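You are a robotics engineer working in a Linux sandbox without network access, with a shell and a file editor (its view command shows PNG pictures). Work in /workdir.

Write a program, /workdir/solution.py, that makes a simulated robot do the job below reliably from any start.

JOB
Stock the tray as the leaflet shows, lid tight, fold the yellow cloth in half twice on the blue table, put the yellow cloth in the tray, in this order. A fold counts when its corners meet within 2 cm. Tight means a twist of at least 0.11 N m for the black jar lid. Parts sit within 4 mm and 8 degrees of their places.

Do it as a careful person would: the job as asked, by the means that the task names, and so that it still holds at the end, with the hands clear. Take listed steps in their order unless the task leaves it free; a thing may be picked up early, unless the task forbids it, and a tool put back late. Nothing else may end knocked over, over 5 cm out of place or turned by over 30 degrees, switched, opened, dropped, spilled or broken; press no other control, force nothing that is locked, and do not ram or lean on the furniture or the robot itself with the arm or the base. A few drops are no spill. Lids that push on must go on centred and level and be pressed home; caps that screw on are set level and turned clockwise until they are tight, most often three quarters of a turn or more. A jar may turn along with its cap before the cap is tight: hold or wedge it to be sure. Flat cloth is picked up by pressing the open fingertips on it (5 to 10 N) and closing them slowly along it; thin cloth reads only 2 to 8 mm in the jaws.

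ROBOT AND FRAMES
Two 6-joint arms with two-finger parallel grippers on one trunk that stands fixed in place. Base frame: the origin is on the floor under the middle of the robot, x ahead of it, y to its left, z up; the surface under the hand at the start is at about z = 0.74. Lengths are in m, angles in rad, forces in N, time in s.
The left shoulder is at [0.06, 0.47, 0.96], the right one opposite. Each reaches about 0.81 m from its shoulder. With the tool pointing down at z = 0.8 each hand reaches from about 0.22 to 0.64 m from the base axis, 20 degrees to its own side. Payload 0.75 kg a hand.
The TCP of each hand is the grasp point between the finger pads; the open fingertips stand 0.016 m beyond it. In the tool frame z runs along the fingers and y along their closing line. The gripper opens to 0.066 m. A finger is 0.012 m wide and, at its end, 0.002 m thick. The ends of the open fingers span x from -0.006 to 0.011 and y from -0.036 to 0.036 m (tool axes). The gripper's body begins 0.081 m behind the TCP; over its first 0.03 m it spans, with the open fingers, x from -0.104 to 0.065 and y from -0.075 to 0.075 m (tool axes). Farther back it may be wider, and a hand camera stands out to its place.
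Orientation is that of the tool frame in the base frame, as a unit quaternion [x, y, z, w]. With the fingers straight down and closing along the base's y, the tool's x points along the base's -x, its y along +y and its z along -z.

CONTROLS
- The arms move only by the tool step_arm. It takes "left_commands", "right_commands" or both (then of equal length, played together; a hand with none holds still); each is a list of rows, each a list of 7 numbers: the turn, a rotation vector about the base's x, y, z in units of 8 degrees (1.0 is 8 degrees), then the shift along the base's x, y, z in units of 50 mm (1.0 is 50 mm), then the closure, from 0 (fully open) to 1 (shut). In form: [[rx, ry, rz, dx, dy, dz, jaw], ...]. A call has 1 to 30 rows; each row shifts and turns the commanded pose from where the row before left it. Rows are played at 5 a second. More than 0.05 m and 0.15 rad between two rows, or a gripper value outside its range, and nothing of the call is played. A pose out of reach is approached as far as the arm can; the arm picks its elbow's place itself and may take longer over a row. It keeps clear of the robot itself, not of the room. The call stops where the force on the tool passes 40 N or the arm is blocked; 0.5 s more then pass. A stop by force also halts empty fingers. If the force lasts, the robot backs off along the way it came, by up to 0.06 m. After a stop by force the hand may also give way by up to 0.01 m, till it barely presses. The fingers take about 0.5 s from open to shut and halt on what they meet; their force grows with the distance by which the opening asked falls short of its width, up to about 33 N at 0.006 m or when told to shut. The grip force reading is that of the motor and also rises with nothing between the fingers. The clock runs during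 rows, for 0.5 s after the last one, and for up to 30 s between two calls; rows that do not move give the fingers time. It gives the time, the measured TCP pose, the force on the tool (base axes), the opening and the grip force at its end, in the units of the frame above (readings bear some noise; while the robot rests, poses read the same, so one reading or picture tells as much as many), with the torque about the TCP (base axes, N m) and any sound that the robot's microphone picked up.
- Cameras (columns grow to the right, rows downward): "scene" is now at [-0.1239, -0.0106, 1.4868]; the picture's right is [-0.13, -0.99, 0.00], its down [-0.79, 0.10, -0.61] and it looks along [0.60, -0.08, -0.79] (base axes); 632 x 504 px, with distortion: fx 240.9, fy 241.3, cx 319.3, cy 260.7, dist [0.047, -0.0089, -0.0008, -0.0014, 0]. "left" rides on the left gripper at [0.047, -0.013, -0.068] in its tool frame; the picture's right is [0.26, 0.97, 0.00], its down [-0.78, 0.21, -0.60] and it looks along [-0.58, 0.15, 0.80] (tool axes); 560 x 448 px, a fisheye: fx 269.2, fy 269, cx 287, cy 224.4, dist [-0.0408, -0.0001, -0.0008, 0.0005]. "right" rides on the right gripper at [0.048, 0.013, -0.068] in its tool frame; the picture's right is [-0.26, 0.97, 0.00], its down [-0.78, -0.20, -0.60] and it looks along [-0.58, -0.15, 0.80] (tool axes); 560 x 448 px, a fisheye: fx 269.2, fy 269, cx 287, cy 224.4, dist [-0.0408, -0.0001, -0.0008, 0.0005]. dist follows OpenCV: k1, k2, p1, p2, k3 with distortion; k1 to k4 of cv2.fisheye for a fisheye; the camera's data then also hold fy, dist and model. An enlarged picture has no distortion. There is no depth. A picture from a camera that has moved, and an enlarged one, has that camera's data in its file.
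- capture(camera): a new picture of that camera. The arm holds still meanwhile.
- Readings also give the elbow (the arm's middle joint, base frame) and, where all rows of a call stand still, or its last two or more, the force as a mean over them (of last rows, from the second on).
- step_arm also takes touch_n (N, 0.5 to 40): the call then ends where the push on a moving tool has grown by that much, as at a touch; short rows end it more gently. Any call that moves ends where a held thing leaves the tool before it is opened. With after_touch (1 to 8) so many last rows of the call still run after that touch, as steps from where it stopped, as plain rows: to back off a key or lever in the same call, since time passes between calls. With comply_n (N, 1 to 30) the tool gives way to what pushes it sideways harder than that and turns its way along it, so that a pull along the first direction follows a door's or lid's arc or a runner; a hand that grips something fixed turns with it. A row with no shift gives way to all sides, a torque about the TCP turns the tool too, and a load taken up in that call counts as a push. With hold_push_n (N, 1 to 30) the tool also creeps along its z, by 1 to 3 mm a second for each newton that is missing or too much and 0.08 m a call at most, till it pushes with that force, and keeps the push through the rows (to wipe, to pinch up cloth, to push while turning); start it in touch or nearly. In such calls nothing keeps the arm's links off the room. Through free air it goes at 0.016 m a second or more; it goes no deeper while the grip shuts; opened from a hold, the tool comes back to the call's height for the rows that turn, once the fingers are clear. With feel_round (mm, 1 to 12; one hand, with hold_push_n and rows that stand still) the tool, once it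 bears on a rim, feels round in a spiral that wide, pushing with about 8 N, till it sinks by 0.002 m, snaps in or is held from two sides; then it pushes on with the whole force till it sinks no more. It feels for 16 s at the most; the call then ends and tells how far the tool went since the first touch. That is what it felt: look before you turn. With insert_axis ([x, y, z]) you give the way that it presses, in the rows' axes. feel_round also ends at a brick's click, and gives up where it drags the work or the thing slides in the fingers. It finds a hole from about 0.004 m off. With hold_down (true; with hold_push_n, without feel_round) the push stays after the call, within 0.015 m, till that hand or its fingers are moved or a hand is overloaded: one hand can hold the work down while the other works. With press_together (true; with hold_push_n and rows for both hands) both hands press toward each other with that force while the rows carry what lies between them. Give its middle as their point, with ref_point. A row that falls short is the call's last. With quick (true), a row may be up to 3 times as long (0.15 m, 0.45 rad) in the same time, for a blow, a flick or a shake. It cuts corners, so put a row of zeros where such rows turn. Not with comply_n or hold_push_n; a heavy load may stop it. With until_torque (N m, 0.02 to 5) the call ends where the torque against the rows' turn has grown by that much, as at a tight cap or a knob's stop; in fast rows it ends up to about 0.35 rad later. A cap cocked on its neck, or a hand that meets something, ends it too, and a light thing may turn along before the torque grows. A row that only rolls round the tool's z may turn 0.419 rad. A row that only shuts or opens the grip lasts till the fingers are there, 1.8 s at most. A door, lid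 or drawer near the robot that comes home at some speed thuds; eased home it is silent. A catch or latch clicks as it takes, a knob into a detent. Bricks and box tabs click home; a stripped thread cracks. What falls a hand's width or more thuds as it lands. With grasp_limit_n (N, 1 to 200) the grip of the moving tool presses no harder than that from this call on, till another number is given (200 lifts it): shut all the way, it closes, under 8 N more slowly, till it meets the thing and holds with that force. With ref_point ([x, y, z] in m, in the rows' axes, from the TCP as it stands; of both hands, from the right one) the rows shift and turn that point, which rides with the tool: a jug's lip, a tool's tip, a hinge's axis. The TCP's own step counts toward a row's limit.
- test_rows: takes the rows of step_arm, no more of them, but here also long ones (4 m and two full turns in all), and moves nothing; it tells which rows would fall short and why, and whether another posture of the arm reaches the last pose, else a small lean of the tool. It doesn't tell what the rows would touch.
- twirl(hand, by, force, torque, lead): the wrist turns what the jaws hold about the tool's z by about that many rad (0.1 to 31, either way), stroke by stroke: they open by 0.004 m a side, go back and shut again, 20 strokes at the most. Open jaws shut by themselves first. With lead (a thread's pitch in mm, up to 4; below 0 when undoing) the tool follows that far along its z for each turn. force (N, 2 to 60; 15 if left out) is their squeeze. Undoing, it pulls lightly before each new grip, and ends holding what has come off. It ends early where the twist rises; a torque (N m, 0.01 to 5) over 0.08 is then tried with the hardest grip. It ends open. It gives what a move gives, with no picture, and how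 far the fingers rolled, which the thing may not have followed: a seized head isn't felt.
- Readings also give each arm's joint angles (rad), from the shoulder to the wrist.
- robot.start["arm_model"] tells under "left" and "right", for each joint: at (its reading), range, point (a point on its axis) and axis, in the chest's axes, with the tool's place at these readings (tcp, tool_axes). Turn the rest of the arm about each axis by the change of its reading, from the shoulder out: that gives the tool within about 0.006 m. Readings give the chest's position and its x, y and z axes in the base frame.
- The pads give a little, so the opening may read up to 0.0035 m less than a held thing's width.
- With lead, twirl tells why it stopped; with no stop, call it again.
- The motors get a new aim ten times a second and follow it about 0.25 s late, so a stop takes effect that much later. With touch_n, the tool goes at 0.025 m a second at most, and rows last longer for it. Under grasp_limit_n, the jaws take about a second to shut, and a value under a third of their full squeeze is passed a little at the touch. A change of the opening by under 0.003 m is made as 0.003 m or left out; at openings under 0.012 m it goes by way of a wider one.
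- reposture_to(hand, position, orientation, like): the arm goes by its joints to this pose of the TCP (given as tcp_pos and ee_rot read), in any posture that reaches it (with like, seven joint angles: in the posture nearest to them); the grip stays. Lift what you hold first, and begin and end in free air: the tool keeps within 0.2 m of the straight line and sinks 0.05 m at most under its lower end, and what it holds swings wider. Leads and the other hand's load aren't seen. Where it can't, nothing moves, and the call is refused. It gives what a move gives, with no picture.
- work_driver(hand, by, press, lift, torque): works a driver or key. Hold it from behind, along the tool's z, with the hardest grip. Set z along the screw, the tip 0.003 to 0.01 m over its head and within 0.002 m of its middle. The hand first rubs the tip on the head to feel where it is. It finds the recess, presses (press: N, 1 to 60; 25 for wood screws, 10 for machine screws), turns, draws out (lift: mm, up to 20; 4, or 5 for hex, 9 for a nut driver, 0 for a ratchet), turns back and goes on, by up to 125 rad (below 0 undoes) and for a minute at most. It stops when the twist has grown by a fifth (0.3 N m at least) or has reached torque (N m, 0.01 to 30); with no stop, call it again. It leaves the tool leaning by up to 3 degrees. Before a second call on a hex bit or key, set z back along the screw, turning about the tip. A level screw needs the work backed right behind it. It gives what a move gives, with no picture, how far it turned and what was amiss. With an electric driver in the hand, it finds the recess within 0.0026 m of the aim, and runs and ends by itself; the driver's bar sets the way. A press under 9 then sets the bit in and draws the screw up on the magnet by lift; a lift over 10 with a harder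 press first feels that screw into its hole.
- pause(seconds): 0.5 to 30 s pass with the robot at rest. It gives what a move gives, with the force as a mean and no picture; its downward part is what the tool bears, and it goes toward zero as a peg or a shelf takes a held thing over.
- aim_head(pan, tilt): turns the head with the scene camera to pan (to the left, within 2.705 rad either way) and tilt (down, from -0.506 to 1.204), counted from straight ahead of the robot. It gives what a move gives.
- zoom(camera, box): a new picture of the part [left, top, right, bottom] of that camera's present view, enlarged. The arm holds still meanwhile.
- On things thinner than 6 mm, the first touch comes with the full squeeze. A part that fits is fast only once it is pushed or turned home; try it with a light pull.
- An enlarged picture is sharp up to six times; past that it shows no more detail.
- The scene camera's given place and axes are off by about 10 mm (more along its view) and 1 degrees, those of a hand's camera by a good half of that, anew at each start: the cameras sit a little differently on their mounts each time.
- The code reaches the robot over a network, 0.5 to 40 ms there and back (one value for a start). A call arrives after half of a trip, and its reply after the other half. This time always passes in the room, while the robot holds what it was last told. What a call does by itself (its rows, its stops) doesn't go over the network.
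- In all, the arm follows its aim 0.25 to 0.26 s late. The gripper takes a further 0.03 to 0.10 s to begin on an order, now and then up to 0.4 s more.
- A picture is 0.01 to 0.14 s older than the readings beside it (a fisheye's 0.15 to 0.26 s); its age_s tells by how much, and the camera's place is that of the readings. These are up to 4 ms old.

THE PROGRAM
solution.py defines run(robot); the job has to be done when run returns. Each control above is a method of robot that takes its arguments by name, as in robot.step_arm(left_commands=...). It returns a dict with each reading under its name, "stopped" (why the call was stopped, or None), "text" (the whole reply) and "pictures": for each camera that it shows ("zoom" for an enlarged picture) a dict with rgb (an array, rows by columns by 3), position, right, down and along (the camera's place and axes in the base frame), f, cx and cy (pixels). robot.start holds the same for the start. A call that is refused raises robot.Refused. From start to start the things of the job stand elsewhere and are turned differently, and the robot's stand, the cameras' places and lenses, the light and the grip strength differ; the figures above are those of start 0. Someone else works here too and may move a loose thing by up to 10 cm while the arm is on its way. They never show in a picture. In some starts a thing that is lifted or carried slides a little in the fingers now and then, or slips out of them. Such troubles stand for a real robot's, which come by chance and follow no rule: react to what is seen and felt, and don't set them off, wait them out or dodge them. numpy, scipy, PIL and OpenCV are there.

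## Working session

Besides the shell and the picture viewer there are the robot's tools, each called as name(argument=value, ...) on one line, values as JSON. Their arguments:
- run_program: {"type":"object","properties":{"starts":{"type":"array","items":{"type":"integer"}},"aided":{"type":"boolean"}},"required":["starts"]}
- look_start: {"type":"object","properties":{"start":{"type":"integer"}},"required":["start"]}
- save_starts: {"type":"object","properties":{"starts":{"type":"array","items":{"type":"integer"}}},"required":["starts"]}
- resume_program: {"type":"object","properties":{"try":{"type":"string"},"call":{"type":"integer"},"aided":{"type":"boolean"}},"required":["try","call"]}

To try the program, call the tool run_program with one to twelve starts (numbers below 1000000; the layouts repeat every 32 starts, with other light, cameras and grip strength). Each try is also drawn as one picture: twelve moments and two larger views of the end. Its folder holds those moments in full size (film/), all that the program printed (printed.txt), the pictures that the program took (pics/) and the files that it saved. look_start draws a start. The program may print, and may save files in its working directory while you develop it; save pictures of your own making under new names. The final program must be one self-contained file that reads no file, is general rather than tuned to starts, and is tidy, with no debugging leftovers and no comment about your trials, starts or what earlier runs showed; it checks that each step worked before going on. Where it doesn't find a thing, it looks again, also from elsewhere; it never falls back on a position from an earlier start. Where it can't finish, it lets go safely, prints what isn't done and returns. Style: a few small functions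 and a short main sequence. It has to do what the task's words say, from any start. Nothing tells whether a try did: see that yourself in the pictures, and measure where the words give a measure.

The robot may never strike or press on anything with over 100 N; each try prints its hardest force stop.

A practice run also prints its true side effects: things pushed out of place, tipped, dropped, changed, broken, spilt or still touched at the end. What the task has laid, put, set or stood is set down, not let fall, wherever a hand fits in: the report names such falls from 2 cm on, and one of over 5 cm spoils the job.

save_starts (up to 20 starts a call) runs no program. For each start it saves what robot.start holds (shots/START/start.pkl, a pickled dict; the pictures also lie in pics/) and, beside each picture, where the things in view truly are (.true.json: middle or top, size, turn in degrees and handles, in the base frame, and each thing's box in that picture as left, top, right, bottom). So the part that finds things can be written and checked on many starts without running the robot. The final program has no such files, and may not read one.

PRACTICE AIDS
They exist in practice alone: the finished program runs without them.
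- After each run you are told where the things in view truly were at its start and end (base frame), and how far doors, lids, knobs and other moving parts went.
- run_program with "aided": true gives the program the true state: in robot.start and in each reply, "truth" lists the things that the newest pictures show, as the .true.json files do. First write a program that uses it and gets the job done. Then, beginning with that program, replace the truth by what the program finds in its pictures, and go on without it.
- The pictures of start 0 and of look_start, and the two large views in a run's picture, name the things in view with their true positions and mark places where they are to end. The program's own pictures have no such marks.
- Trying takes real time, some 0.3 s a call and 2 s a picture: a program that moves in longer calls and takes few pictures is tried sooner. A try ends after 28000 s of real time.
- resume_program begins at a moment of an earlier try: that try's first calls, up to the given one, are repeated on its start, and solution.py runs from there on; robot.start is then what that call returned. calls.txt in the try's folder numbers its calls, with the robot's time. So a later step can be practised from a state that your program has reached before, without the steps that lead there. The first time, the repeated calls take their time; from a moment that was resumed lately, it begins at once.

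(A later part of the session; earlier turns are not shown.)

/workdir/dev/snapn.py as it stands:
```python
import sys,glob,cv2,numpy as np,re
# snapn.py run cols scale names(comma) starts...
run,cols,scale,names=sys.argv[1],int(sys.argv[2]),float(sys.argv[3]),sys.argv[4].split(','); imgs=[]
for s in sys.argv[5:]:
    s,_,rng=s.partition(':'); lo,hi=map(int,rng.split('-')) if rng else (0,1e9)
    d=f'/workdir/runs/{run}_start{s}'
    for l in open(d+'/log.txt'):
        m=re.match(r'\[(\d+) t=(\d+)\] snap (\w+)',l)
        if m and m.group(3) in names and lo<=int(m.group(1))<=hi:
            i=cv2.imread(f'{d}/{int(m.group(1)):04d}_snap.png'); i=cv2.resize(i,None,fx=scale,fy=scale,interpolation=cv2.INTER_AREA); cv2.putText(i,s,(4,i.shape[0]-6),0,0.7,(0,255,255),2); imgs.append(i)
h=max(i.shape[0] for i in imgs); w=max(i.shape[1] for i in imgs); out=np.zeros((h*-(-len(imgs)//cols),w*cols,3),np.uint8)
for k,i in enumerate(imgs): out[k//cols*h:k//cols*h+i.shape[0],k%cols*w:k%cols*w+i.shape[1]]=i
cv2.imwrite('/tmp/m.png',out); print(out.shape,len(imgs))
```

run_program(starts=[128,129,130,132,133,134,135,136,142,115,118,119], aided=true)

```text
start 128: the program ran to its end; ended at 641 s after 474 calls; force stops 0; side effects: trial stick on the floor; trial spray on the floor; trial roller broken; picture: runs/042_start128/film.png
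truly, at the start (base frame, m): white tester jar middle [0.428, 0.024, 0.766], turned -115.0 degrees; tester spray middle [0.358, 0.119, 0.779], turned 15.0 degrees; orange roll-on middle [0.615, 0.052, 0.775], turned -66.0 degrees; massage stick middle [0.475, -0.083, 0.749], turned -88.0 degrees; black jar lid middle [0.501, 0.01, 0.747], turned -99.0 degrees; yellow cloth middle [0.541, 0.269, 0.758], its own corners [[0.503, 0.198, 0.741], [0.442, 0.336, 0.742], [0.588, 0.251, 0.767], [0.619, 0.146, 0.741]], 29% lying open; blue table top [0.546, 0.018, 0.74], turned 90.0 degrees; tray top [0.416, -0.282, 0.746], turned -90.0 degrees; wooden tray middle [0.45, -0.282, 0.755], turned -90.0 degrees
truly, at the end (base frame, m): white tester jar middle [0.566, -0.204, 0.776], turned -14.0 degrees; black jar lid middle [0.566, -0.204, 0.799], turned -126.0 degrees; yellow cloth middle [0.415, -0.284, 0.752], its own corners [[0.334, -0.224, 0.747], [0.356, -0.199, 0.747], [0.344, -0.224, 0.773], [0.346, -0.21, 0.751]], 26% lying open; blue table top [0.546, 0.018, 0.74], turned 90.0 degrees; tray top [0.413, -0.283, 0.746], turned -90.0 degrees; wooden tray middle [0.447, -0.283, 0.755], turned -90.0 degrees; spray carton middle [0.346, -0.56, 0.756], turned -6.0 degrees; soap middle [0.461, -0.56, 0.75], turned -6.0 degrees; balm tin middle [0.551, -0.565, 0.749], turned -90.0 degrees; tray leaflet middle [0.736, -0.2, 0.873], turned -89.0 degrees; gift box inner wall middle [0.446, -0.673, 0.741], turned to -0.0 degrees (shut 90.0, open 0.0); gift box wall top middle [0.446, -0.7, 0.741], turned to -0.0 degrees (shut 90.0, open 0.0); red coupling middle [0.516, 0.572, 0.748], turned 90.0 degrees; blue coupling middle [0.461, 0.672, 0.748], turned 90.0 degrees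; gift box front wall middle [0.446, -0.728, 0.741], turned to -0.0 degrees (shut 90.0, open 0.0); gift box right front ear middle [0.325, -0.726, 0.741], turned to -0.0 degrees (shut 90.0, open 0.0)
truly, parts that move: gift box inner wall turns from 90 (shut) to 0 (open) degrees: -0 at the start, -0 to -0 on the way, -0 at the end; gift box right front ear turns from 90 (shut) to 0 (open) degrees: -0 at the start, -0 to -0 on the way, -0 at the end; gift box wall top turns from 90 (shut) to 0 (open) degrees: -0 at the start, -0 to -0 on the way, -0 at the end; gift box front wall turns from 90 (shut) to 0 (open) degrees: -0 at the start, -0 to -0 on the way, -0 at the end

start 129: the program ran to its end; ended at 651 s after 489 calls; force stops 1, the hardest at 40 N; side effects: trial stick on the floor; trial spray on the floor; trial roller broken; picture: runs/042_start129/film.png
truly, at the start (base frame, m): white tester jar middle [0.428, 0.22, 0.766], turned 163.0 degrees; tester spray middle [0.39, 0.119, 0.779], turned -48.0 degrees; orange roll-on middle [0.472, 0.031, 0.775], turned -25.0 degrees; massage stick middle [0.454, -0.084, 0.749], turned -62.0 degrees; black jar lid middle [0.347, 0.009, 0.747], turned 91.0 degrees; yellow cloth middle [0.548, 0.352, 0.757], its own corners [[0.504, 0.284, 0.741], [0.478, 0.408, 0.769], [0.589, 0.332, 0.768], [0.615, 0.228, 0.742]], 28% lying open; blue table top [0.546, 0.018, 0.74], turned 90.0 degrees; tray top [0.416, -0.282, 0.746], turned -90.0 degrees; wooden tray middle [0.45, -0.282, 0.755], turned -90.0 degrees; tray leaflet middle [0.729, -0.145, 0.873], turned -92.0 degrees
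truly, at the end (base frame, m): white tester jar middle [0.574, -0.201, 0.776], turned 65.0 degrees; black jar lid middle [0.574, -0.201, 0.799], turned -136.0 degrees; yellow cloth middle [0.42, -0.279, 0.75], its own corners [[0.357, -0.211, 0.773], [0.359, -0.189, 0.752], [0.333, -0.221, 0.753], [0.334, -0.215, 0.752]], 27% lying open; blue table top [0.546, 0.018, 0.74], turned 90.0 degrees; tray top [0.418, -0.28, 0.746], turned -91.0 degrees; wooden tray middle [0.452, -0.281, 0.755], turned -91.0 degrees; soap middle [0.461, -0.56, 0.75], turned -6.0 degrees; spray carton middle [0.346, -0.56, 0.756], turned -6.0 degrees; balm tin middle [0.551, -0.565, 0.749], turned -90.0 degrees; tray leaflet middle [0.729, -0.145, 0.873], turned -92.0 degrees; gift box inner wall middle [0.446, -0.673, 0.741], turned to -0.0 degrees (shut 90.0, open 0.0); red coupling middle [0.516, 0.572, 0.748], turned 90.0 degrees; gift box wall top middle [0.446, -0.7, 0.741], turned to -0.0 degrees (shut 90.0, open 0.0); blue coupling middle [0.461, 0.672, 0.748], turned 90.0 degrees; gift box front wall middle [0.446, -0.728, 0.741], turned to -0.0 degrees (shut 90.0, open 0.0); gift box right front ear middle [0.325, -0.726, 0.741], turned to -0.0 degrees (shut 90.0, open 0.0)
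truly, parts that move: gift box inner wall turns from 90 (shut) to 0 (open) degrees: -0 at the start, -0 to -0 on the way, -0 at the end; gift box right front ear turns from 90 (shut) to 0 (open) degrees: -0 at the start, -0 to -0 on the way, -0 at the end; gift box wall top turns from 90 (shut) to 0 (open) degrees: -0 at the start, -0 to -0 on the way, -0 at the end; gift box front wall turns from 90 (shut) to 0 (open) degrees: -0 at the start, -0 to -0 on the way, -0 at the end

start 130: the program ran to its end; ended at 664 s after 492 calls; force stops 0; side effects: trial stick on the floor; trial spray on the floor; trial roller broken; picture: runs/042_start130/film.png
truly, at the start (base frame, m): white tester jar middle [0.544, 0.085, 0.766], turned 114.0 degrees; tester spray middle [0.508, 0.185, 0.779], turned 75.0 degrees; orange roll-on middle [0.28, 0.043, 0.775], turned -27.0 degrees; massage stick middle [0.412, -0.047, 0.749], turned -74.0 degrees; black jar lid middle [0.459, 0.071, 0.747], turned -119.0 degrees; yellow cloth middle [0.57, 0.299, 0.758], its own corners [[0.516, 0.239, 0.741], [0.494, 0.381, 0.742], [0.631, 0.268, 0.755], [0.627, 0.163, 0.741]], 28% lying open; blue table top [0.546, 0.018, 0.74], turned 90.0 degrees; tray top [0.416, -0.282, 0.746], turned -90.0 degrees; wooden tray middle [0.45, -0.282, 0.755], turned -90.0 degrees
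truly, at the end (base frame, m): white tester jar middle [0.555, -0.203, 0.776], turned -151.0 degrees; black jar lid middle [0.555, -0.203, 0.799], turned -175.0 degrees; yellow cloth middle [0.402, -0.286, 0.751], its own corners [[0.323, -0.223, 0.764], [0.329, -0.209, 0.747], [0.323, -0.213, 0.753], [0.331, -0.22, 0.762]], 25% lying open; blue table top [0.546, 0.018, 0.74], turned 90.0 degrees; tray top [0.405, -0.287, 0.746], turned -88.0 degrees; wooden tray middle [0.439, -0.286, 0.755], turned -88.0 degrees; spray carton middle [0.346, -0.56, 0.756], turned -6.0 degrees; soap middle [0.461, -0.56, 0.75], turned -6.0 degrees; balm tin middle [0.551, -0.565, 0.749], turned -90.0 degrees; gift box inner wall middle [0.446, -0.673, 0.741], turned to -0.0 degrees (shut 90.0, open 0.0); tray leaflet middle [0.747, -0.186, 0.873], turned -91.0 degrees; gift box wall top middle [0.446, -0.7, 0.741], turned to -0.0 degrees (shut 90.0, open 0.0); red coupling middle [0.516, 0.572, 0.748], turned 90.0 degrees; blue coupling middle [0.461, 0.672, 0.748], turned 90.0 degrees; gift box front wall middle [0.446, -0.727, 0.741], turned to -0.0 degrees (shut 90.0, open 0.0); gift box right front ear middle [0.326, -0.726, 0.741], turned to -0.0 degrees (shut 90.0, open 0.0)
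truly, parts that move: gift box inner wall turns from 90 (shut) to 0 (open) degrees: -0 at the start, -0 to -0 on the way, -0 at the end; gift box right front ear turns from 90 (shut) to 0 (open) degrees: -0 at the start, -0 to -0 on the way, -0 at the end; gift box wall top turns from 90 (shut) to 0 (open) degrees: -0 at the start, -0 to -0 on the way, -0 at the end; gift box front wall turns from 90 (shut) to 0 (open) degrees: -0 at the start, -0 to -0 on the way, -0 at the end

start 132: the program ran to its end; ended at 1061 s after 732 calls; force stops 0; side effects: trial stick on the floor; trial spray on the floor; trial roller broken; picture: runs/042_start132/film.png
truly, at the start (base frame, m): white tester jar middle [0.551, -0.107, 0.766], turned 162.0 degrees; tester spray middle [0.302, 0.171, 0.779], turned -117.0 degrees; orange roll-on middle [0.328, 0.053, 0.775], turned 97.0 degrees; massage stick middle [0.358, -0.083, 0.749], turned -127.0 degrees; black jar lid middle [0.455, 0.05, 0.747], turned 119.0 degrees; yellow cloth middle [0.563, 0.324, 0.756], its own corners [[0.498, 0.278, 0.741], [0.511, 0.428, 0.742], [0.619, 0.298, 0.756], [0.587, 0.2, 0.741]], 31% lying open; blue table top [0.546, 0.018, 0.74], turned 90.0 degrees; tray top [0.416, -0.282, 0.746], turned -90.0 degrees; wooden tray middle [0.45, -0.282, 0.755], turned -90.0 degrees; tray leaflet middle [0.732, -0.202, 0.873], turned -90.0 degrees
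truly, at the end (base frame, m): white tester jar middle [0.572, -0.202, 0.776], turned -58.0 degrees; orange roll-on middle [-8.441, 3.446, -59.966], turned 91.0 degrees; black jar lid middle [0.572, -0.202, 0.799], turned 88.0 degrees; yellow cloth middle [0.42, -0.285, 0.752], its own corners [[0.346, -0.206, 0.773], [0.357, -0.22, 0.748], [0.347, -0.211, 0.749], [0.359, -0.232, 0.774]], 25% lying open; blue table top [0.546, 0.018, 0.74], turned 90.0 degrees; tray top [0.418, -0.28, 0.746], turned -90.0 degrees; spray carton middle [0.346, -0.56, 0.756], turned -6.0 degrees; soap middle [0.461, -0.56, 0.75], turned -6.0 degrees; wooden tray middle [0.452, -0.28, 0.755], turned -90.0 degrees; red coupling middle [0.516, 0.572, 0.748], turned 90.0 degrees; balm tin middle [0.551, -0.565, 0.749], turned -90.0 degrees; gift box inner wall middle [0.446, -0.673, 0.741], turned to -0.0 degrees (shut 90.0, open 0.0); blue coupling middle [0.461, 0.672, 0.748], turned 90.0 degrees; gift box right front ear middle [0.325, -0.726, 0.741], turned to -0.0 degrees (shut 90.0, open 0.0); gift box wall top middle [0.446, -0.7, 0.741], turned to -0.0 degrees (shut 90.0, open 0.0); gift box front wall middle [0.446, -0.728, 0.741], turned to -0.0 degrees (shut 90.0, open 0.0)
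truly, parts that move: gift box inner wall turns from 90 (shut) to 0 (open) degrees: -0 at the start, -0 to -0 on the way, -0 at the end; gift box right front ear turns from 90 (shut) to 0 (open) degrees: -0 at the start, -0 to -0 on the way, -0 at the end; gift box wall top turns from 90 (shut) to 0 (open) degrees: -0 at the start, -0 to -0 on the way, -0 at the end; gift box front wall turns from 90 (shut) to 0 (open) degrees: -0 at the start, -0 to -0 on the way, -0 at the end

start 133: the program ran to its end; ended at 1127 s after 829 calls; force stops 0; side effects: trial stick on the floor; trial spray on the floor; trial roller on the floor; compress cloth is still touched; picture: runs/042_start133/film.png
truly, at the start (base frame, m): white tester jar middle [0.507, 0.015, 0.766], turned 103.0 degrees; tester spray middle [0.508, 0.206, 0.779], turned -122.0 degrees; orange roll-on middle [0.418, -0.022, 0.775], turned 173.0 degrees; massage stick middle [0.405, 0.033, 0.749], turned -100.0 degrees; black jar lid middle [0.341, 0.144, 0.747], turned -74.0 degrees; yellow cloth middle [0.585, 0.425, 0.758], its own corners [[0.574, 0.35, 0.741], [0.493, 0.452, 0.766], [0.609, 0.419, 0.78], [0.707, 0.349, 0.742]], 26% lying open; blue table top [0.546, 0.118, 0.74], turned 90.0 degrees; tray top [0.416, -0.182, 0.746], turned -90.0 degrees; wooden tray middle [0.45, -0.182, 0.755], turned -90.0 degrees; tray leaflet middle [0.74, -0.117, 0.873], turned -90.0 degrees
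truly, at the end (base frame, m): white tester jar middle [0.569, -0.101, 0.776], turned 87.0 degrees; orange roll-on middle [0.072, -0.296, 0.01], turned 134.0 degrees; black jar lid middle [0.574, -0.1, 0.807], turned -102.0 degrees; yellow cloth middle [0.436, 0.179, 0.751], its own corners [[0.563, 0.329, 0.771], [0.392, 0.241, 0.741], [0.337, 0.055, 0.743], [0.422, 0.121, 0.76]], 32% lying open; blue table top [0.546, 0.118, 0.74], turned 90.0 degrees; tray top [0.416, -0.182, 0.746], turned -90.0 degrees; spray carton middle [0.346, -0.46, 0.756], turned -6.0 degrees; red coupling middle [0.516, 0.672, 0.748], turned 90.0 degrees; yellow plug middle [0.624, 0.673, 0.746], turned 90.0 degrees; soap middle [0.461, -0.46, 0.75], turned -6.0 degrees; gift box right front ear middle [0.325, -0.626, 0.741], turned to -0.0 degrees (shut 90.0, open 0.0); gift box inner wall middle [0.446, -0.573, 0.741], turned to -0.0 degrees (shut 90.0, open 0.0); gift box wall top middle [0.446, -0.6, 0.741], turned to -0.0 degrees (shut 90.0, open 0.0); gift box front wall middle [0.446, -0.628, 0.741], turned to -0.0 degrees (shut 90.0, open 0.0); nozzle stand middle [0.776, 0.67, 0.853], turned -90.0 degrees; balm tin middle [0.551, -0.465, 0.749], turned -90.0 degrees
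truly, parts that move: gift box right front ear turns from 90 (shut) to 0 (open) degrees: -0 at the start, -0 to -0 on the way, -0 at the end; gift box inner wall turns from 90 (shut) to 0 (open) degrees: -0 at the start, -0 to -0 on the way, -0 at the end; gift box wall top turns from 90 (shut) to 0 (open) degrees: -0 at the start, -0 to -0 on the way, -0 at the end; gift box front wall turns from 90 (shut) to 0 (open) degrees: -0 at the start, -0 to -0 on the way, -0 at the end; gift box right side turns from 90 (shut) to 0 (open) degrees: 0 at the start, 0 to 0 on the way, 0 at the end
the lid could not be brought to its place
practice time is up

start 134: the program ran to its end; ended at 592 s after 435 calls; force stops 1, the hardest at 40 N; side effects: trial stick on the floor; trial spray on the floor; trial roller on the floor; picture: runs/042_start134/film.png
truly, at the start (base frame, m): white tester jar middle [0.568, -0.086, 0.766], turned 90.0 degrees; tester spray middle [0.434, 0.092, 0.779], turned -26.0 degrees; orange roll-on middle [0.378, 0.063, 0.775], turned 120.0 degrees; massage stick middle [0.479, -0.067, 0.749], turned -75.0 degrees; black jar lid middle [0.475, 0.017, 0.747], turned -103.0 degrees; yellow cloth middle [0.518, 0.276, 0.756], its own corners [[0.502, 0.188, 0.743], [0.412, 0.301, 0.765], [0.566, 0.277, 0.767], [0.656, 0.215, 0.742]], 31% lying open; blue table top [0.546, 0.018, 0.74], turned 90.0 degrees; tray top [0.416, -0.282, 0.746], turned -90.0 degrees; wooden tray middle [0.45, -0.282, 0.755], turned -90.0 degrees; tray leaflet middle [0.727, -0.195, 0.873], turned -89.0 degrees
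truly, at the end (base frame, m): white tester jar middle [0.567, -0.203, 0.776], turned -140.0 degrees; black jar lid middle [0.567, -0.203, 0.799], turned -117.0 degrees; yellow cloth middle [0.425, -0.283, 0.751], its own corners [[0.355, -0.205, 0.749], [0.369, -0.215, 0.771], [0.361, -0.222, 0.78], [0.355, -0.206, 0.747]], 25% lying open; blue table top [0.546, 0.018, 0.74], turned 90.0 degrees; tray top [0.414, -0.282, 0.746], turned -90.0 degrees; wooden tray middle [0.448, -0.282, 0.755], turned -90.0 degrees; soap middle [0.461, -0.56, 0.75], turned -6.0 degrees; spray carton middle [0.346, -0.56, 0.756], turned -6.0 degrees; balm tin middle [0.551, -0.565, 0.749], turned -90.0 degrees; tray leaflet middle [0.727, -0.195, 0.873], turned -89.0 degrees; gift box inner wall middle [0.446, -0.673, 0.741], turned to -0.0 degrees (shut 90.0, open 0.0); gift box wall top middle [0.446, -0.7, 0.741], turned to -0.0 degrees (shut 90.0, open 0.0); red coupling middle [0.516, 0.572, 0.748], turned 90.0 degrees; blue coupling middle [0.461, 0.672, 0.748], turned 90.0 degrees; gift box front wall middle [0.446, -0.728, 0.741], turned to -0.0 degrees (shut 90.0, open 0.0); gift box right front ear middle [0.325, -0.726, 0.741], turned to -0.0 degrees (shut 90.0, open 0.0)
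truly, parts that move: gift box inner wall turns from 90 (shut) to 0 (open) degrees: -0 at the start, -0 to -0 on the way, -0 at the end; gift box right front ear turns from 90 (shut) to 0 (open) degrees: -0 at the start, -0 to -0 on the way, -0 at the end; gift box wall top turns from 90 (shut) to 0 (open) degrees: -0 at the start, -0 to -0 on the way, -0 at the end; gift box front wall turns from 90 (shut) to 0 (open) degrees: -0 at the start, -0 to -0 on the way, -0 at the end

start 135: the program ran to its end; ended at 633 s after 475 calls; force stops 0; side effects: trial stick on the floor; trial spray on the floor; trial roller on the floor; picture: runs/042_start135/film.png
truly, at the start (base frame, m): white tester jar middle [0.506, -0.073, 0.766], turned -52.0 degrees; tester spray middle [0.513, 0.01, 0.779], turned -72.0 degrees; orange roll-on middle [0.417, 0.1, 0.775], turned 151.0 degrees; massage stick middle [0.413, -0.114, 0.749], turned -78.0 degrees; black jar lid middle [0.638, 0.079, 0.747], turned -128.0 degrees; yellow cloth middle [0.512, 0.324, 0.758], its own corners [[0.459, 0.263, 0.741], [0.446, 0.414, 0.742], [0.565, 0.296, 0.762], [0.548, 0.196, 0.741]], 26% lying open; tray top [0.416, -0.282, 0.746], turned -90.0 degrees; wooden tray middle [0.45, -0.282, 0.755], turned -90.0 degrees
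truly, at the end (base frame, m): white tester jar middle [0.567, -0.204, 0.776], turned -107.0 degrees; tester spray middle [0.545, 0.007, 0.015], turned -123.0 degrees; black jar lid middle [0.567, -0.204, 0.799], turned -104.0 degrees; yellow cloth middle [0.417, -0.284, 0.75], its own corners [[0.347, -0.202, 0.751], [0.343, -0.214, 0.763], [0.341, -0.217, 0.768], [0.342, -0.204, 0.748]], 26% lying open; blue table top [0.546, 0.018, 0.74], turned 90.0 degrees; tray top [0.413, -0.284, 0.746], turned -90.0 degrees; wooden tray middle [0.447, -0.284, 0.755], turned -90.0 degrees; soap middle [0.461, -0.56, 0.75], turned -6.0 degrees; spray carton middle [0.346, -0.56, 0.756], turned -6.0 degrees; balm tin middle [0.551, -0.565, 0.749], turned -90.0 degrees; tray leaflet middle [0.741, -0.202, 0.873], turned -90.0 degrees; gift box inner wall middle [0.446, -0.673, 0.741], turned to -0.0 degrees (shut 90.0, open 0.0); gift box wall top middle [0.446, -0.7, 0.741], turned to -0.0 degrees (shut 90.0, open 0.0); red coupling middle [0.516, 0.572, 0.748], turned 90.0 degrees; blue coupling middle [0.461, 0.672, 0.748], turned 90.0 degrees; gift box front wall middle [0.446, -0.728, 0.741], turned to -0.0 degrees (shut 90.0, open 0.0)
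truly, parts that move: gift box inner wall turns from 90 (shut) to 0 (open) degrees: -0 at the start, -0 to -0 on the way, -0 at the end; gift box right front ear turns from 90 (shut) to 0 (open) degrees: -0 at the start, -0 to -0 on the way, -0 at the end; gift box wall top turns from 90 (shut) to 0 (open) degrees: -0 at the start, -0 to -0 on the way, -0 at the end; gift box front wall turns from 90 (shut) to 0 (open) degrees: -0 at the start, -0 to -0 on the way, -0 at the end

start 136: the program ran to its end; ended at 763 s after 562 calls; force stops 1, the hardest at 40 N; side effects: trial stick on the floor; trial spray on the floor; trial roller broken; picture: runs/042_start136/film.png
truly, at the start (base frame, m): white tester jar middle [0.502, 0.214, 0.766], turned 130.0 degrees; tester spray middle [0.611, 0.081, 0.779], turned 102.0 degrees; orange roll-on middle [0.343, 0.042, 0.775], turned -9.0 degrees; massage stick middle [0.431, 0.026, 0.749], turned -119.0 degrees; black jar lid middle [0.538, 0.003, 0.747], turned -108.0 degrees; yellow cloth middle [0.587, 0.379, 0.758], its own corners [[0.549, 0.308, 0.741], [0.5, 0.455, 0.741], [0.643, 0.381, 0.771], [0.644, 0.257, 0.741]], 30% lying open; blue table top [0.596, 0.068, 0.74], turned 90.0 degrees; tray top [0.466, -0.232, 0.746], turned -90.0 degrees; red coupling middle [0.566, 0.622, 0.748], turned 90.0 degrees; wooden tray middle [0.5, -0.232, 0.755], turned -90.0 degrees; yellow plug middle [0.674, 0.623, 0.746], turned 90.0 degrees
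truly, at the end (base frame, m): white tester jar middle [0.618, -0.155, 0.776], turned -120.0 degrees; orange roll-on middle [-8.399, 3.501, -59.965], turned -8.0 degrees; massage stick middle [0.242, 0.154, 0.01], turned -119.0 degrees; black jar lid middle [0.618, -0.155, 0.799], turned -113.0 degrees; yellow cloth middle [0.469, -0.235, 0.752], its own corners [[0.383, -0.173, 0.747], [0.418, -0.17, 0.767], [0.403, -0.162, 0.776], [0.393, -0.176, 0.757]], 25% lying open; blue table top [0.596, 0.068, 0.74], turned 90.0 degrees; tray top [0.465, -0.235, 0.746], turned -90.0 degrees; spray carton middle [0.396, -0.51, 0.756], turned -6.0 degrees; soap middle [0.511, -0.51, 0.75], turned -6.0 degrees; gift box right front ear middle [0.375, -0.676, 0.741], turned to -0.0 degrees (shut 90.0, open 0.0); gift box inner wall middle [0.496, -0.623, 0.741], turned to -0.0 degrees (shut 90.0, open 0.0); gift box wall top middle [0.496, -0.65, 0.741], turned to -0.0 degrees (shut 90.0, open 0.0); balm tin middle [0.601, -0.515, 0.749], turned -90.0 degrees; gift box front wall middle [0.496, -0.678, 0.741], turned to -0.0 degrees (shut 90.0, open 0.0); wooden tray middle [0.499, -0.235, 0.755], turned -90.0 degrees
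truly, parts that move: gift box right front ear turns from 90 (shut) to 0 (open) degrees: -0 at the start, -0 to -0 on the way, -0 at the end; gift box inner wall turns from 90 (shut) to 0 (open) degrees: -0 at the start, -0 to -0 on the way, -0 at the end; gift box wall top turns from 90 (shut) to 0 (open) degrees: -0 at the start, -0 to -0 on the way, -0 at the end; gift box front wall turns from 90 (shut) to 0 (open) degrees: -0 at the start, -0 to -0 on the way, -0 at the end

start 142: the program ran to its end; ended at 684 s after 513 calls; force stops 1, the hardest at 40 N; side effects: trial stick on the floor; trial spray on the floor; trial roller broken; picture: runs/042_start142/film.png
truly, at the start (base frame, m): white tester jar middle [0.397, 0.121, 0.766], turned 169.0 degrees; tester spray middle [0.488, 0.066, 0.779], turned -15.0 degrees; orange roll-on middle [0.488, -0.028, 0.775], turned -157.0 degrees; massage stick middle [0.494, -0.104, 0.749], turned -87.0 degrees; black jar lid middle [0.555, 0.026, 0.747], turned 133.0 degrees; yellow cloth middle [0.562, 0.341, 0.757], its own corners [[0.507, 0.279, 0.741], [0.502, 0.444, 0.75], [0.606, 0.308, 0.761], [0.616, 0.208, 0.743]], 28% lying open; blue table top [0.546, 0.018, 0.74], turned 90.0 degrees; tray top [0.416, -0.282, 0.746], turned -90.0 degrees; wooden tray middle [0.45, -0.282, 0.755], turned -90.0 degrees; tray leaflet middle [0.728, -0.152, 0.873], turned -92.0 degrees
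truly, at the end (base frame, m): white tester jar middle [0.558, -0.203, 0.776], turned 3.0 degrees; black jar lid middle [0.558, -0.203, 0.799], turned 0.0 degrees; yellow cloth middle [0.41, -0.272, 0.75], its own corners [[0.339, -0.202, 0.767], [0.346, -0.182, 0.758], [0.333, -0.208, 0.751], [0.33, -0.21, 0.75]], 27% lying open; blue table top [0.546, 0.018, 0.74], turned 90.0 degrees; tray top [0.407, -0.285, 0.746], turned -89.0 degrees; wooden tray middle [0.441, -0.285, 0.755], turned -89.0 degrees; spray carton middle [0.346, -0.56, 0.756], turned -6.0 degrees; soap middle [0.461, -0.56, 0.75], turned -6.0 degrees; balm tin middle [0.551, -0.565, 0.749], turned -90.0 degrees; gift box inner wall middle [0.446, -0.673, 0.741], turned to -0.0 degrees (shut 90.0, open 0.0); tray leaflet middle [0.728, -0.152, 0.873], turned -92.0 degrees; gift box wall top middle [0.446, -0.7, 0.741], turned to -0.0 degrees (shut 90.0, open 0.0); red coupling middle [0.516, 0.572, 0.748], turned 90.0 degrees; blue coupling middle [0.461, 0.672, 0.748], turned 90.0 degrees; gift box front wall middle [0.446, -0.728, 0.741], turned to -0.0 degrees (shut 90.0, open 0.0); gift box right front ear middle [0.325, -0.726, 0.741], turned to -0.0 degrees (shut 90.0, open 0.0)
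truly, parts that move: gift box inner wall turns from 90 (shut) to 0 (open) degrees: -0 at the start, -0 to -0 on the way, -0 at the end; gift box right front ear turns from 90 (shut) to 0 (open) degrees: -0 at the start, -0 to -0 on the way, -0 at the end; gift box wall top turns from 90 (shut) to 0 (open) degrees: -0 at the start, -0 to -0 on the way, -0 at the end; gift box front wall turns from 90 (shut) to 0 (open) degrees: -0 at the start, -0 to -0 on the way, -0 at the end

start 115: the program ran to its end; ended at 675 s after 465 calls; force stops 0; side effects: trial jar on the floor; trial lid on the floor; trial stick on the floor; trial spray on the floor; trial roller on the floor; picture: runs/042_start115/film.png
truly, at the start (base frame, m): white tester jar middle [0.483, 0.062, 0.766], turned -27.0 degrees; tester spray middle [0.29, 0.131, 0.779], turned -52.0 degrees; orange roll-on middle [0.425, 0.106, 0.775], turned 142.0 degrees; massage stick middle [0.501, -0.01, 0.749], turned -110.0 degrees; black jar lid middle [0.419, 0.208, 0.747], turned 124.0 degrees; yellow cloth middle [0.532, 0.38, 0.759], its own corners [[0.508, 0.302, 0.741], [0.423, 0.427, 0.742], [0.548, 0.379, 0.788], [0.635, 0.287, 0.741]], 30% lying open; blue table top [0.546, 0.068, 0.74], turned 90.0 degrees; tray top [0.416, -0.232, 0.746], turned -90.0 degrees; wooden tray middle [0.45, -0.232, 0.755], turned -90.0 degrees
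truly, at the end (base frame, m): tester spray middle [0.58, 0.357, 0.015], turned -43.0 degrees; orange roll-on middle [0.251, 0.202, 0.01], turned 112.0 degrees; yellow cloth middle [0.416, -0.232, 0.751], its own corners [[0.331, -0.171, 0.747], [0.347, -0.173, 0.777], [0.342, -0.152, 0.766], [0.339, -0.18, 0.749]], 26% lying open; blue table top [0.546, 0.068, 0.74], turned 90.0 degrees; tray top [0.416, -0.232, 0.746], turned -90.0 degrees; spray carton middle [0.346, -0.51, 0.756], turned -6.0 degrees; soap middle [0.461, -0.51, 0.75], turned -6.0 degrees; gift box right front ear middle [0.325, -0.676, 0.741], turned to -0.0 degrees (shut 90.0, open 0.0); gift box inner wall middle [0.446, -0.623, 0.741], turned to -0.0 degrees (shut 90.0, open 0.0); gift box wall top middle [0.446, -0.65, 0.741], turned to -0.0 degrees (shut 90.0, open 0.0); balm tin middle [0.551, -0.515, 0.749], turned -90.0 degrees; gift box front wall middle [0.446, -0.678, 0.741], turned to -0.0 degrees (shut 90.0, open 0.0); wooden tray middle [0.45, -0.232, 0.755], turned -90.0 degrees; red coupling middle [0.516, 0.622, 0.748], turned 90.0 degrees
truly, parts that move: gift box inner wall turns from 90 (shut) to 0 (open) degrees: -0 at the start, -0 to -0 on the way, -0 at the end; gift box right front ear turns from 90 (shut) to 0 (open) degrees: -0 at the start, -0 to -0 on the way, -0 at the end; gift box wall top turns from 90 (shut) to 0 (open) degrees: -0 at the start, -0 to -0 on the way, -0 at the end; gift box front wall turns from 90 (shut) to 0 (open) degrees: -0 at the start, -0 to -0 on the way, -0 at the end
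the jar could not be brought to its place

start 118: the program ran to its end; ended at 918 s after 649 calls; force stops 0; side effects: trial stick on the floor; trial spray on the floor; trial roller broken; picture: runs/042_start118/film.png
truly, at the start (base frame, m): white tester jar middle [0.499, 0.01, 0.766], turned -136.0 degrees; tester spray middle [0.444, 0.144, 0.779], turned 176.0 degrees; orange roll-on middle [0.545, 0.153, 0.775], turned -170.0 degrees; massage stick middle [0.436, -0.09, 0.749], turned -56.0 degrees; black jar lid middle [0.576, -0.104, 0.747], turned -17.0 degrees; yellow cloth middle [0.602, 0.344, 0.757], its own corners [[0.551, 0.284, 0.741], [0.54, 0.451, 0.746], [0.644, 0.321, 0.76], [0.657, 0.205, 0.741]], 30% lying open; blue table top [0.596, 0.018, 0.74], turned 90.0 degrees; tray top [0.466, -0.282, 0.746], turned -90.0 degrees; wooden tray middle [0.5, -0.282, 0.755], turned -90.0 degrees
truly, at the end (base frame, m): white tester jar middle [0.618, -0.203, 0.776], turned 32.0 degrees; black jar lid middle [0.618, -0.203, 0.799], turned -57.0 degrees; yellow cloth middle [0.464, -0.276, 0.755], its own corners [[0.392, -0.217, 0.75], [0.399, -0.215, 0.755], [0.399, -0.187, 0.747], [0.41, -0.205, 0.757]], 23% lying open; blue table top [0.596, 0.018, 0.74], turned 90.0 degrees; tray top [0.463, -0.282, 0.746], turned -90.0 degrees; wooden tray middle [0.497, -0.282, 0.755], turned -90.0 degrees; spray carton middle [0.396, -0.56, 0.756], turned -6.0 degrees; soap middle [0.511, -0.56, 0.75], turned -6.0 degrees; balm tin middle [0.601, -0.565, 0.749], turned -90.0 degrees; tray leaflet middle [0.791, -0.207, 0.873], turned -91.0 degrees; gift box inner wall middle [0.496, -0.673, 0.741], turned to -0.0 degrees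 (shut 90.0, open 0.0); gift box wall top middle [0.496, -0.7, 0.741], turned to -0.0 degrees (shut 90.0, open 0.0); gift box front wall middle [0.496, -0.727, 0.741], turned to -0.0 degrees (shut 90.0, open 0.0); gift box right front ear middle [0.376, -0.726, 0.741], turned to -0.0 degrees (shut 90.0, open 0.0); red coupling middle [0.566, 0.572, 0.748], turned 90.0 degrees; blue coupling middle [0.511, 0.672, 0.748], turned 90.0 degrees
truly, parts that move: gift box right front ear turns from 90 (shut) to 0 (open) degrees: -0 at the start, -0 to -0 on the way, -0 at the end; gift box inner wall turns from 90 (shut) to 0 (open) degrees: -0 at the start, -0 to -0 on the way, -0 at the end; gift box wall top turns from 90 (shut) to 0 (open) degrees: -0 at the start, -0 to -0 on the way, -0 at the end; gift box front wall turns from 90 (shut) to 0 (open) degrees: -0 at the start, -0 to -0 on the way, -0 at the end

start 119: the program ran to its end; ended at 1120 s after 785 calls; force stops 0; side effects: trial stick on the floor; trial roller broken; compress cloth is still touched; picture: runs/042_start119/film.png
truly, at the start (base frame, m): white tester jar middle [0.608, 0.054, 0.766], turned 172.0 degrees; tester spray middle [0.499, 0.106, 0.779], turned -46.0 degrees; orange roll-on middle [0.521, -0.084, 0.775], turned -91.0 degrees; massage stick middle [0.438, -0.044, 0.749], turned -82.0 degrees; black jar lid middle [0.399, 0.058, 0.747], turned -150.0 degrees; yellow cloth middle [0.521, 0.32, 0.757], its own corners [[0.477, 0.246, 0.741], [0.449, 0.397, 0.742], [0.565, 0.298, 0.772], [0.585, 0.22, 0.741]], 27% lying open; blue table top [0.596, 0.068, 0.74], turned 90.0 degrees; tray top [0.466, -0.232, 0.746], turned -90.0 degrees;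 wooden tray middle [0.5, -0.232, 0.755], turned -90.0 degrees
truly, at the end (base frame, m): white tester jar middle [0.618, -0.154, 0.776], turned -101.0 degrees; orange roll-on middle [-8.397, 3.505, -59.965], turned -92.0 degrees; massage stick middle [0.241, -0.149, 0.01], turned -83.0 degrees; black jar lid middle [0.618, -0.154, 0.799], turned 154.0 degrees; yellow cloth middle [0.537, 0.128, 0.754], its own corners [[0.424, -0.031, 0.741], [0.479, 0.083, 0.761], [0.584, 0.301, 0.769], [0.499, 0.132, 0.741]], 35% lying open; blue table top [0.596, 0.068, 0.74], turned 90.0 degrees; tray top [0.464, -0.232, 0.746], turned -90.0 degrees; spray carton middle [0.396, -0.51, 0.756], turned -6.0 degrees; red coupling middle [0.566, 0.622, 0.748], turned 90.0 degrees; yellow plug middle [0.674, 0.623, 0.746], turned 90.0 degrees; tray leaflet middle [0.785, -0.035, 0.873], turned -86.0 degrees; soap middle [0.511, -0.51, 0.75], turned -6.0 degrees; nozzle stand middle [0.826, 0.62, 0.853], turned -90.0 degrees; gift box right front ear middle [0.375, -0.676, 0.741], turned to -0.0 degrees (shut 90.0, open 0.0); gift box inner wall middle [0.496, -0.623, 0.741], turned to -0.0 degrees (shut 90.0, open 0.0); gift box wall top middle [0.496, -0.65, 0.741], turned to -0.0 degrees (shut 90.0, open 0.0)
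truly, parts that move: gift box right front ear turns from 90 (shut) to 0 (open) degrees: -0 at the start, -0 to -0 on the way, -0 at the end; gift box inner wall turns from 90 (shut) to 0 (open) degrees: -0 at the start, -0 to -0 on the way, -0 at the end; gift box wall top turns from 90 (shut) to 0 (open) degrees: -0 at the start, -0 to -0 on the way, -0 at the end; gift box front wall turns from 90 (shut) to 0 (open) degrees: -0 at the start, -0 to -0 on the way, -0 at the end
practice time is up
```

```bash
cd /workdir; cat /tmp/planall.txt | tail -18; for s in 128 129 130 132 133 134 135 136 142 115 118 119; do echo "== $s"; grep -E "snap (fold1|turned|fold2|end|trouble)|trouble|trailing|strip" runs/042_start$s/log.txt | sed -E 's/\(\[\[.*\]\], ([0-9.]+)\)/\1/' | cut -c1-130; done
```

```text
5 [-0.  0.] jar:r20 lid:r30 spray:l>0 spray:r10 roll-on:r10 stick:r20 2
6 [-0.  0.] jar:r20 lid:r20 spray:r30 roll-on:r20 stick:r20 1
7 [-0.  0.] jar:r10 lid:l>36 lid:r10 spray:r20 roll-on:r30 stick:r20 2
8 [ 0. -0.] jar:l>10 jar:r20 lid:r30 spray:l>30 spray:r20 roll-on:r10 stick:r20 3
9 [-0.  0.] jar:r20 lid:r10 spray:r20 roll-on:l>10 roll-on:r0 stick:r20 2
10 [-0.  0.] jar:l>10 jar:r10 lid:r30 spray:r10 roll-on:l>0 roll-on:r0 stick:r20 3
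11 [-0.  0.] jar:r36 lid:r30 spray:r36 roll-on:r0 stick:r20 1
12 [-0.  0.] jar:l>0 jar:r10 lid:l>0 lid:r10 spray:l>20 spray:r0 roll-on:r20 stick:r20 4
13 [-0.  0.] jar:r36 lid:r10 spray:r0 roll-on:r0 stick:r>15 stick:r20 4
14 [-0.  0.] jar:r30 spray:l>10 lid:l>30 lid:r10 spray:r0 roll-on:r20 stick:r20 8
15 [-0.  0.] jar:l>10 jar:r10 lid:r10 spray:l>30 spray:r0 roll-on:r20 stick:r20 3
16 [-0.  0.] jar:l>30 jar:r10 lid:r20 spray:r10 roll-on:r36 stick:r20 2
17 [-0.  0.] jar:r10 lid:l>20 lid:r10 spray:r20 roll-on:r20 stick:r20 2
Traceback (most recent call last):
  File "/workdir/dev/planall.py", line 26, in <module>
    print(k,np.round(np.array(T['wooden tray']['centre'][:2])-b.tray.pose[:2,3],2),' '.join(out),round(time.time()-t0),flush=True)
                              ~^^^^^^^^^^^^^^^
KeyError: 'wooden tray'
== 128
[369 t=481] trailing 1 0.314 0.015 -180 [0.338  0.0477 0.742 ]
[382 t=498] snap fold1 0.49 [294, 23, 306, 22, 296, 302] []
[402 t=532] snap turned 0.49 [293, 18, 302, 24, 292, 302] []
[402 t=532] strip 0.483 0.156 0.009 3 [[0.278, 0.087, 0.744], [0.28, -0.065, 0.744]]
[434 t=575] trailing 2 0.147 0.005 2 [0.4682 0.0365 0.744 ]
[447 t=594] snap fold2 0.25 [41, 38, 20, 20, 33, 24] []
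[474 t=641] snap end 0.26 [33, 38, 26, 19, 28, 15] []
== 129
[381 t=481] trailing 1 0.317 0.011 -177 [0.3438 0.0399 0.742 ]
[394 t=498] snap fold1 0.5 [22, 295, 14, 317, 307, 304] []
[415 t=534] snap turned 0.5 [22, 290, 13, 313, 304, 299] []
[415 t=534] strip 0.487 0.156 0.006 0 [[0.27, 0.096, 0.744], [0.269, -0.05, 0.744]]
[450 t=586] trailing 2 0.153 0.008 1 [0.4554 0.0285 0.744 ]
[463 t=607] snap fold2 0.28 [28, 48, 5, 39, 38, 46] []
[489 t=651] snap end 0.27 [30, 41, 6, 31, 33, 36] []
== 130
[387 t=492] trailing 1 0.315 0.011 -178 [0.3382 0.0429 0.742 ]
[400 t=511] snap fold1 0.5 [311, 16, 299, 7, 304, 306] []
[420 t=546] snap turned 0.49 [309, 16, 298, 6, 303, 304] []
[420 t=546] strip 0.481 0.155 0.004 2 [[0.271, 0.094, 0.744], [0.274, -0.06, 0.744]]
[452 t=598] trailing 2 0.15 0.005 0 [0.468  0.0018 0.744 ]
[465 t=618] snap fold2 0.25 [22, 10, 12, 6, 16, 17] []
[492 t=664] snap end 0.25 [23, 9, 14, 9, 15, 19] []
== 132
[626 t=888] trailing 1 0.312 0.003 -179 [0.336  0.0582 0.742 ]
[639 t=905] snap fold1 0.49 [299, 14, 315, 7, 309, 305] []
[659 t=940] snap turned 0.48 [297, 13, 312, 8, 306, 304] []
[659 t=940] strip 0.483 0.151 0.006 2 [[0.264, 0.09, 0.744], [0.273, -0.052, 0.744]]
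[691 t=986] trailing 2 0.154 0.006 2 [0.4645 0.0262 0.744 ]
[704 t=1004] snap fold2 0.25 [31, 13, 33, 24, 27, 28] []
[732 t=1061] snap end 0.25 [31, 13, 35, 29, 25, 29] []
== 133
[431 t=474] trouble the lid could not be brought to its place
== 134
[328 t=427] trailing 1 0.316 0.007 179 [0.3377 0.0609 0.742 ]
[341 t=444] snap fold1 0.5 [308, 14, 315, 12, 309, 314] []
[361 t=479] snap turned 0.49 [305, 15, 311, 12, 306, 310] []
[361 t=479] strip 0.48 0.154 0.002 2 [[0.269, 0.091, 0.744], [0.275, -0.063, 0.744]]
[395 t=529] trailing 2 0.15 0.006 2 [0.4667 0.0323 0.744 ]
[408 t=546] snap fold2 0.26 [25, 13, 33, 3, 32, 25] []
[435 t=592] snap end 0.25 [28, 14, 37, 2, 36, 29] []
== 135
[369 t=468] trailing 1 0.316 0.008 -179 [0.3385 0.0575 0.742 ]
[382 t=486] snap fold1 0.5 [312, 16, 315, 13, 316, 312] []
[403 t=521] snap turned 0.5 [307, 12, 310, 13, 312, 306] []
[403 t=521] strip 0.488 0.156 0.004 2 [[0.273, 0.091, 0.744], [0.276, -0.062, 0.744]]
[436 t=568] trailing 2 0.156 0.005 -2 [0.4751 0.0127 0.744 ]
[449 t=588] snap fold2 0.26 [24, 6, 19, 21, 27, 13] []
[475 t=633] snap end 0.26 [17, 6, 24, 6, 23, 18] []
== 136
[453 t=579] trailing 1 0.316 0.014 -178 [0.3417 0.0822 0.742 ]
[466 t=596] snap fold1 0.5 [300, 16, 298, 13, 304, 293] []
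[488 t=635] snap turned 0.49 [298, 18, 294, 11, 301, 290] []
[488 t=635] strip 0.479 0.152 0.012 360 [[0.335, 0.103, 0.744], [0.322, -0.048, 0.744]]
[521 t=688] trailing 2 0.155 0.01 -1 [0.459  0.0268 0.744 ]
[534 t=710] snap fold2 0.26 [39, 22, 31, 11, 31, 33] []
[562 t=763] snap end 0.25 [40, 19, 26, 14, 37, 28] []
== 142
[405 t=514] trailing 1 0.317 0.01 179 [0.333  0.0596 0.742 ]
[418 t=531] snap fold1 0.5 [8, 308, 9, 307, 316, 299] []
[438 t=566] snap turned 0.5 [9, 308, 10, 307, 317, 298] []
[438 t=566] strip 0.496 0.157 0.003 1 [[0.269, 0.091, 0.744], [0.273, -0.062, 0.744]]
[472 t=616] trailing 2 0.157 0.01 0 [0.4529 0.0163 0.744 ]
[485 t=636] snap fold2 0.27 [24, 35, 10, 29, 25, 44] []
[513 t=684] snap end 0.27 [23, 30, 4, 21, 18, 33] []
== 115
[213 t=275] trouble the jar could not be brought to its place
[358 t=503] trailing 1 0.314 0.005 -176 [0.3357 0.0673 0.742 ]
[371 t=522] snap fold1 0.51 [315, 9, 308, 10, 317, 307] []
[391 t=556] snap turned 0.5 [311, 8, 304, 11, 313, 303] []
[391 t=556] strip 0.481 0.156 0.004 4 [[0.275, 0.092, 0.744], [0.281, -0.062, 0.744]]
[424 t=599] trailing 2 0.152 0.004 -6 [ 0.4476 -0.0007  0.744 ]
[437 t=621] snap fold2 0.26 [27, 23, 37, 11, 29, 30] []
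[465 t=674] snap end 0.26 [34, 24, 33, 12, 29, 30] []
== 118
[539 t=745] trailing 1 0.315 0.015 178 [0.3421 0.0686 0.742 ]
[552 t=762] snap fold1 0.5 [17, 302, 13, 308, 306, 304] []
[573 t=798] snap turned 0.5 [18, 303, 14, 308, 306, 305] []
[573 t=798] strip 0.49 0.156 0.011 2 [[0.326, 0.08, 0.744], [0.332, -0.062, 0.744]]
[607 t=848] trailing 2 0.154 0.008 -7 [ 0.4529 -0.0213  0.744 ]
[620 t=866] snap fold2 0.27 [12, 33, 18, 24, 32, 19] []
[649 t=918] snap end 0.23 [9, 29, 23, 23, 31, 15] []
== 119
[621 t=858] trouble the cloth could not be picked up
[622 t=858] snap trouble 0.47 [148, 90, 235, 135, 135, 277] []
```

```bash
cd /workdir; python3 dev/snapn.py 042 6 0.5 gathered,fold2,end 128 129 130 132 134 135 136 142 115 118
```

```text
(1260, 1896, 3) 30
```

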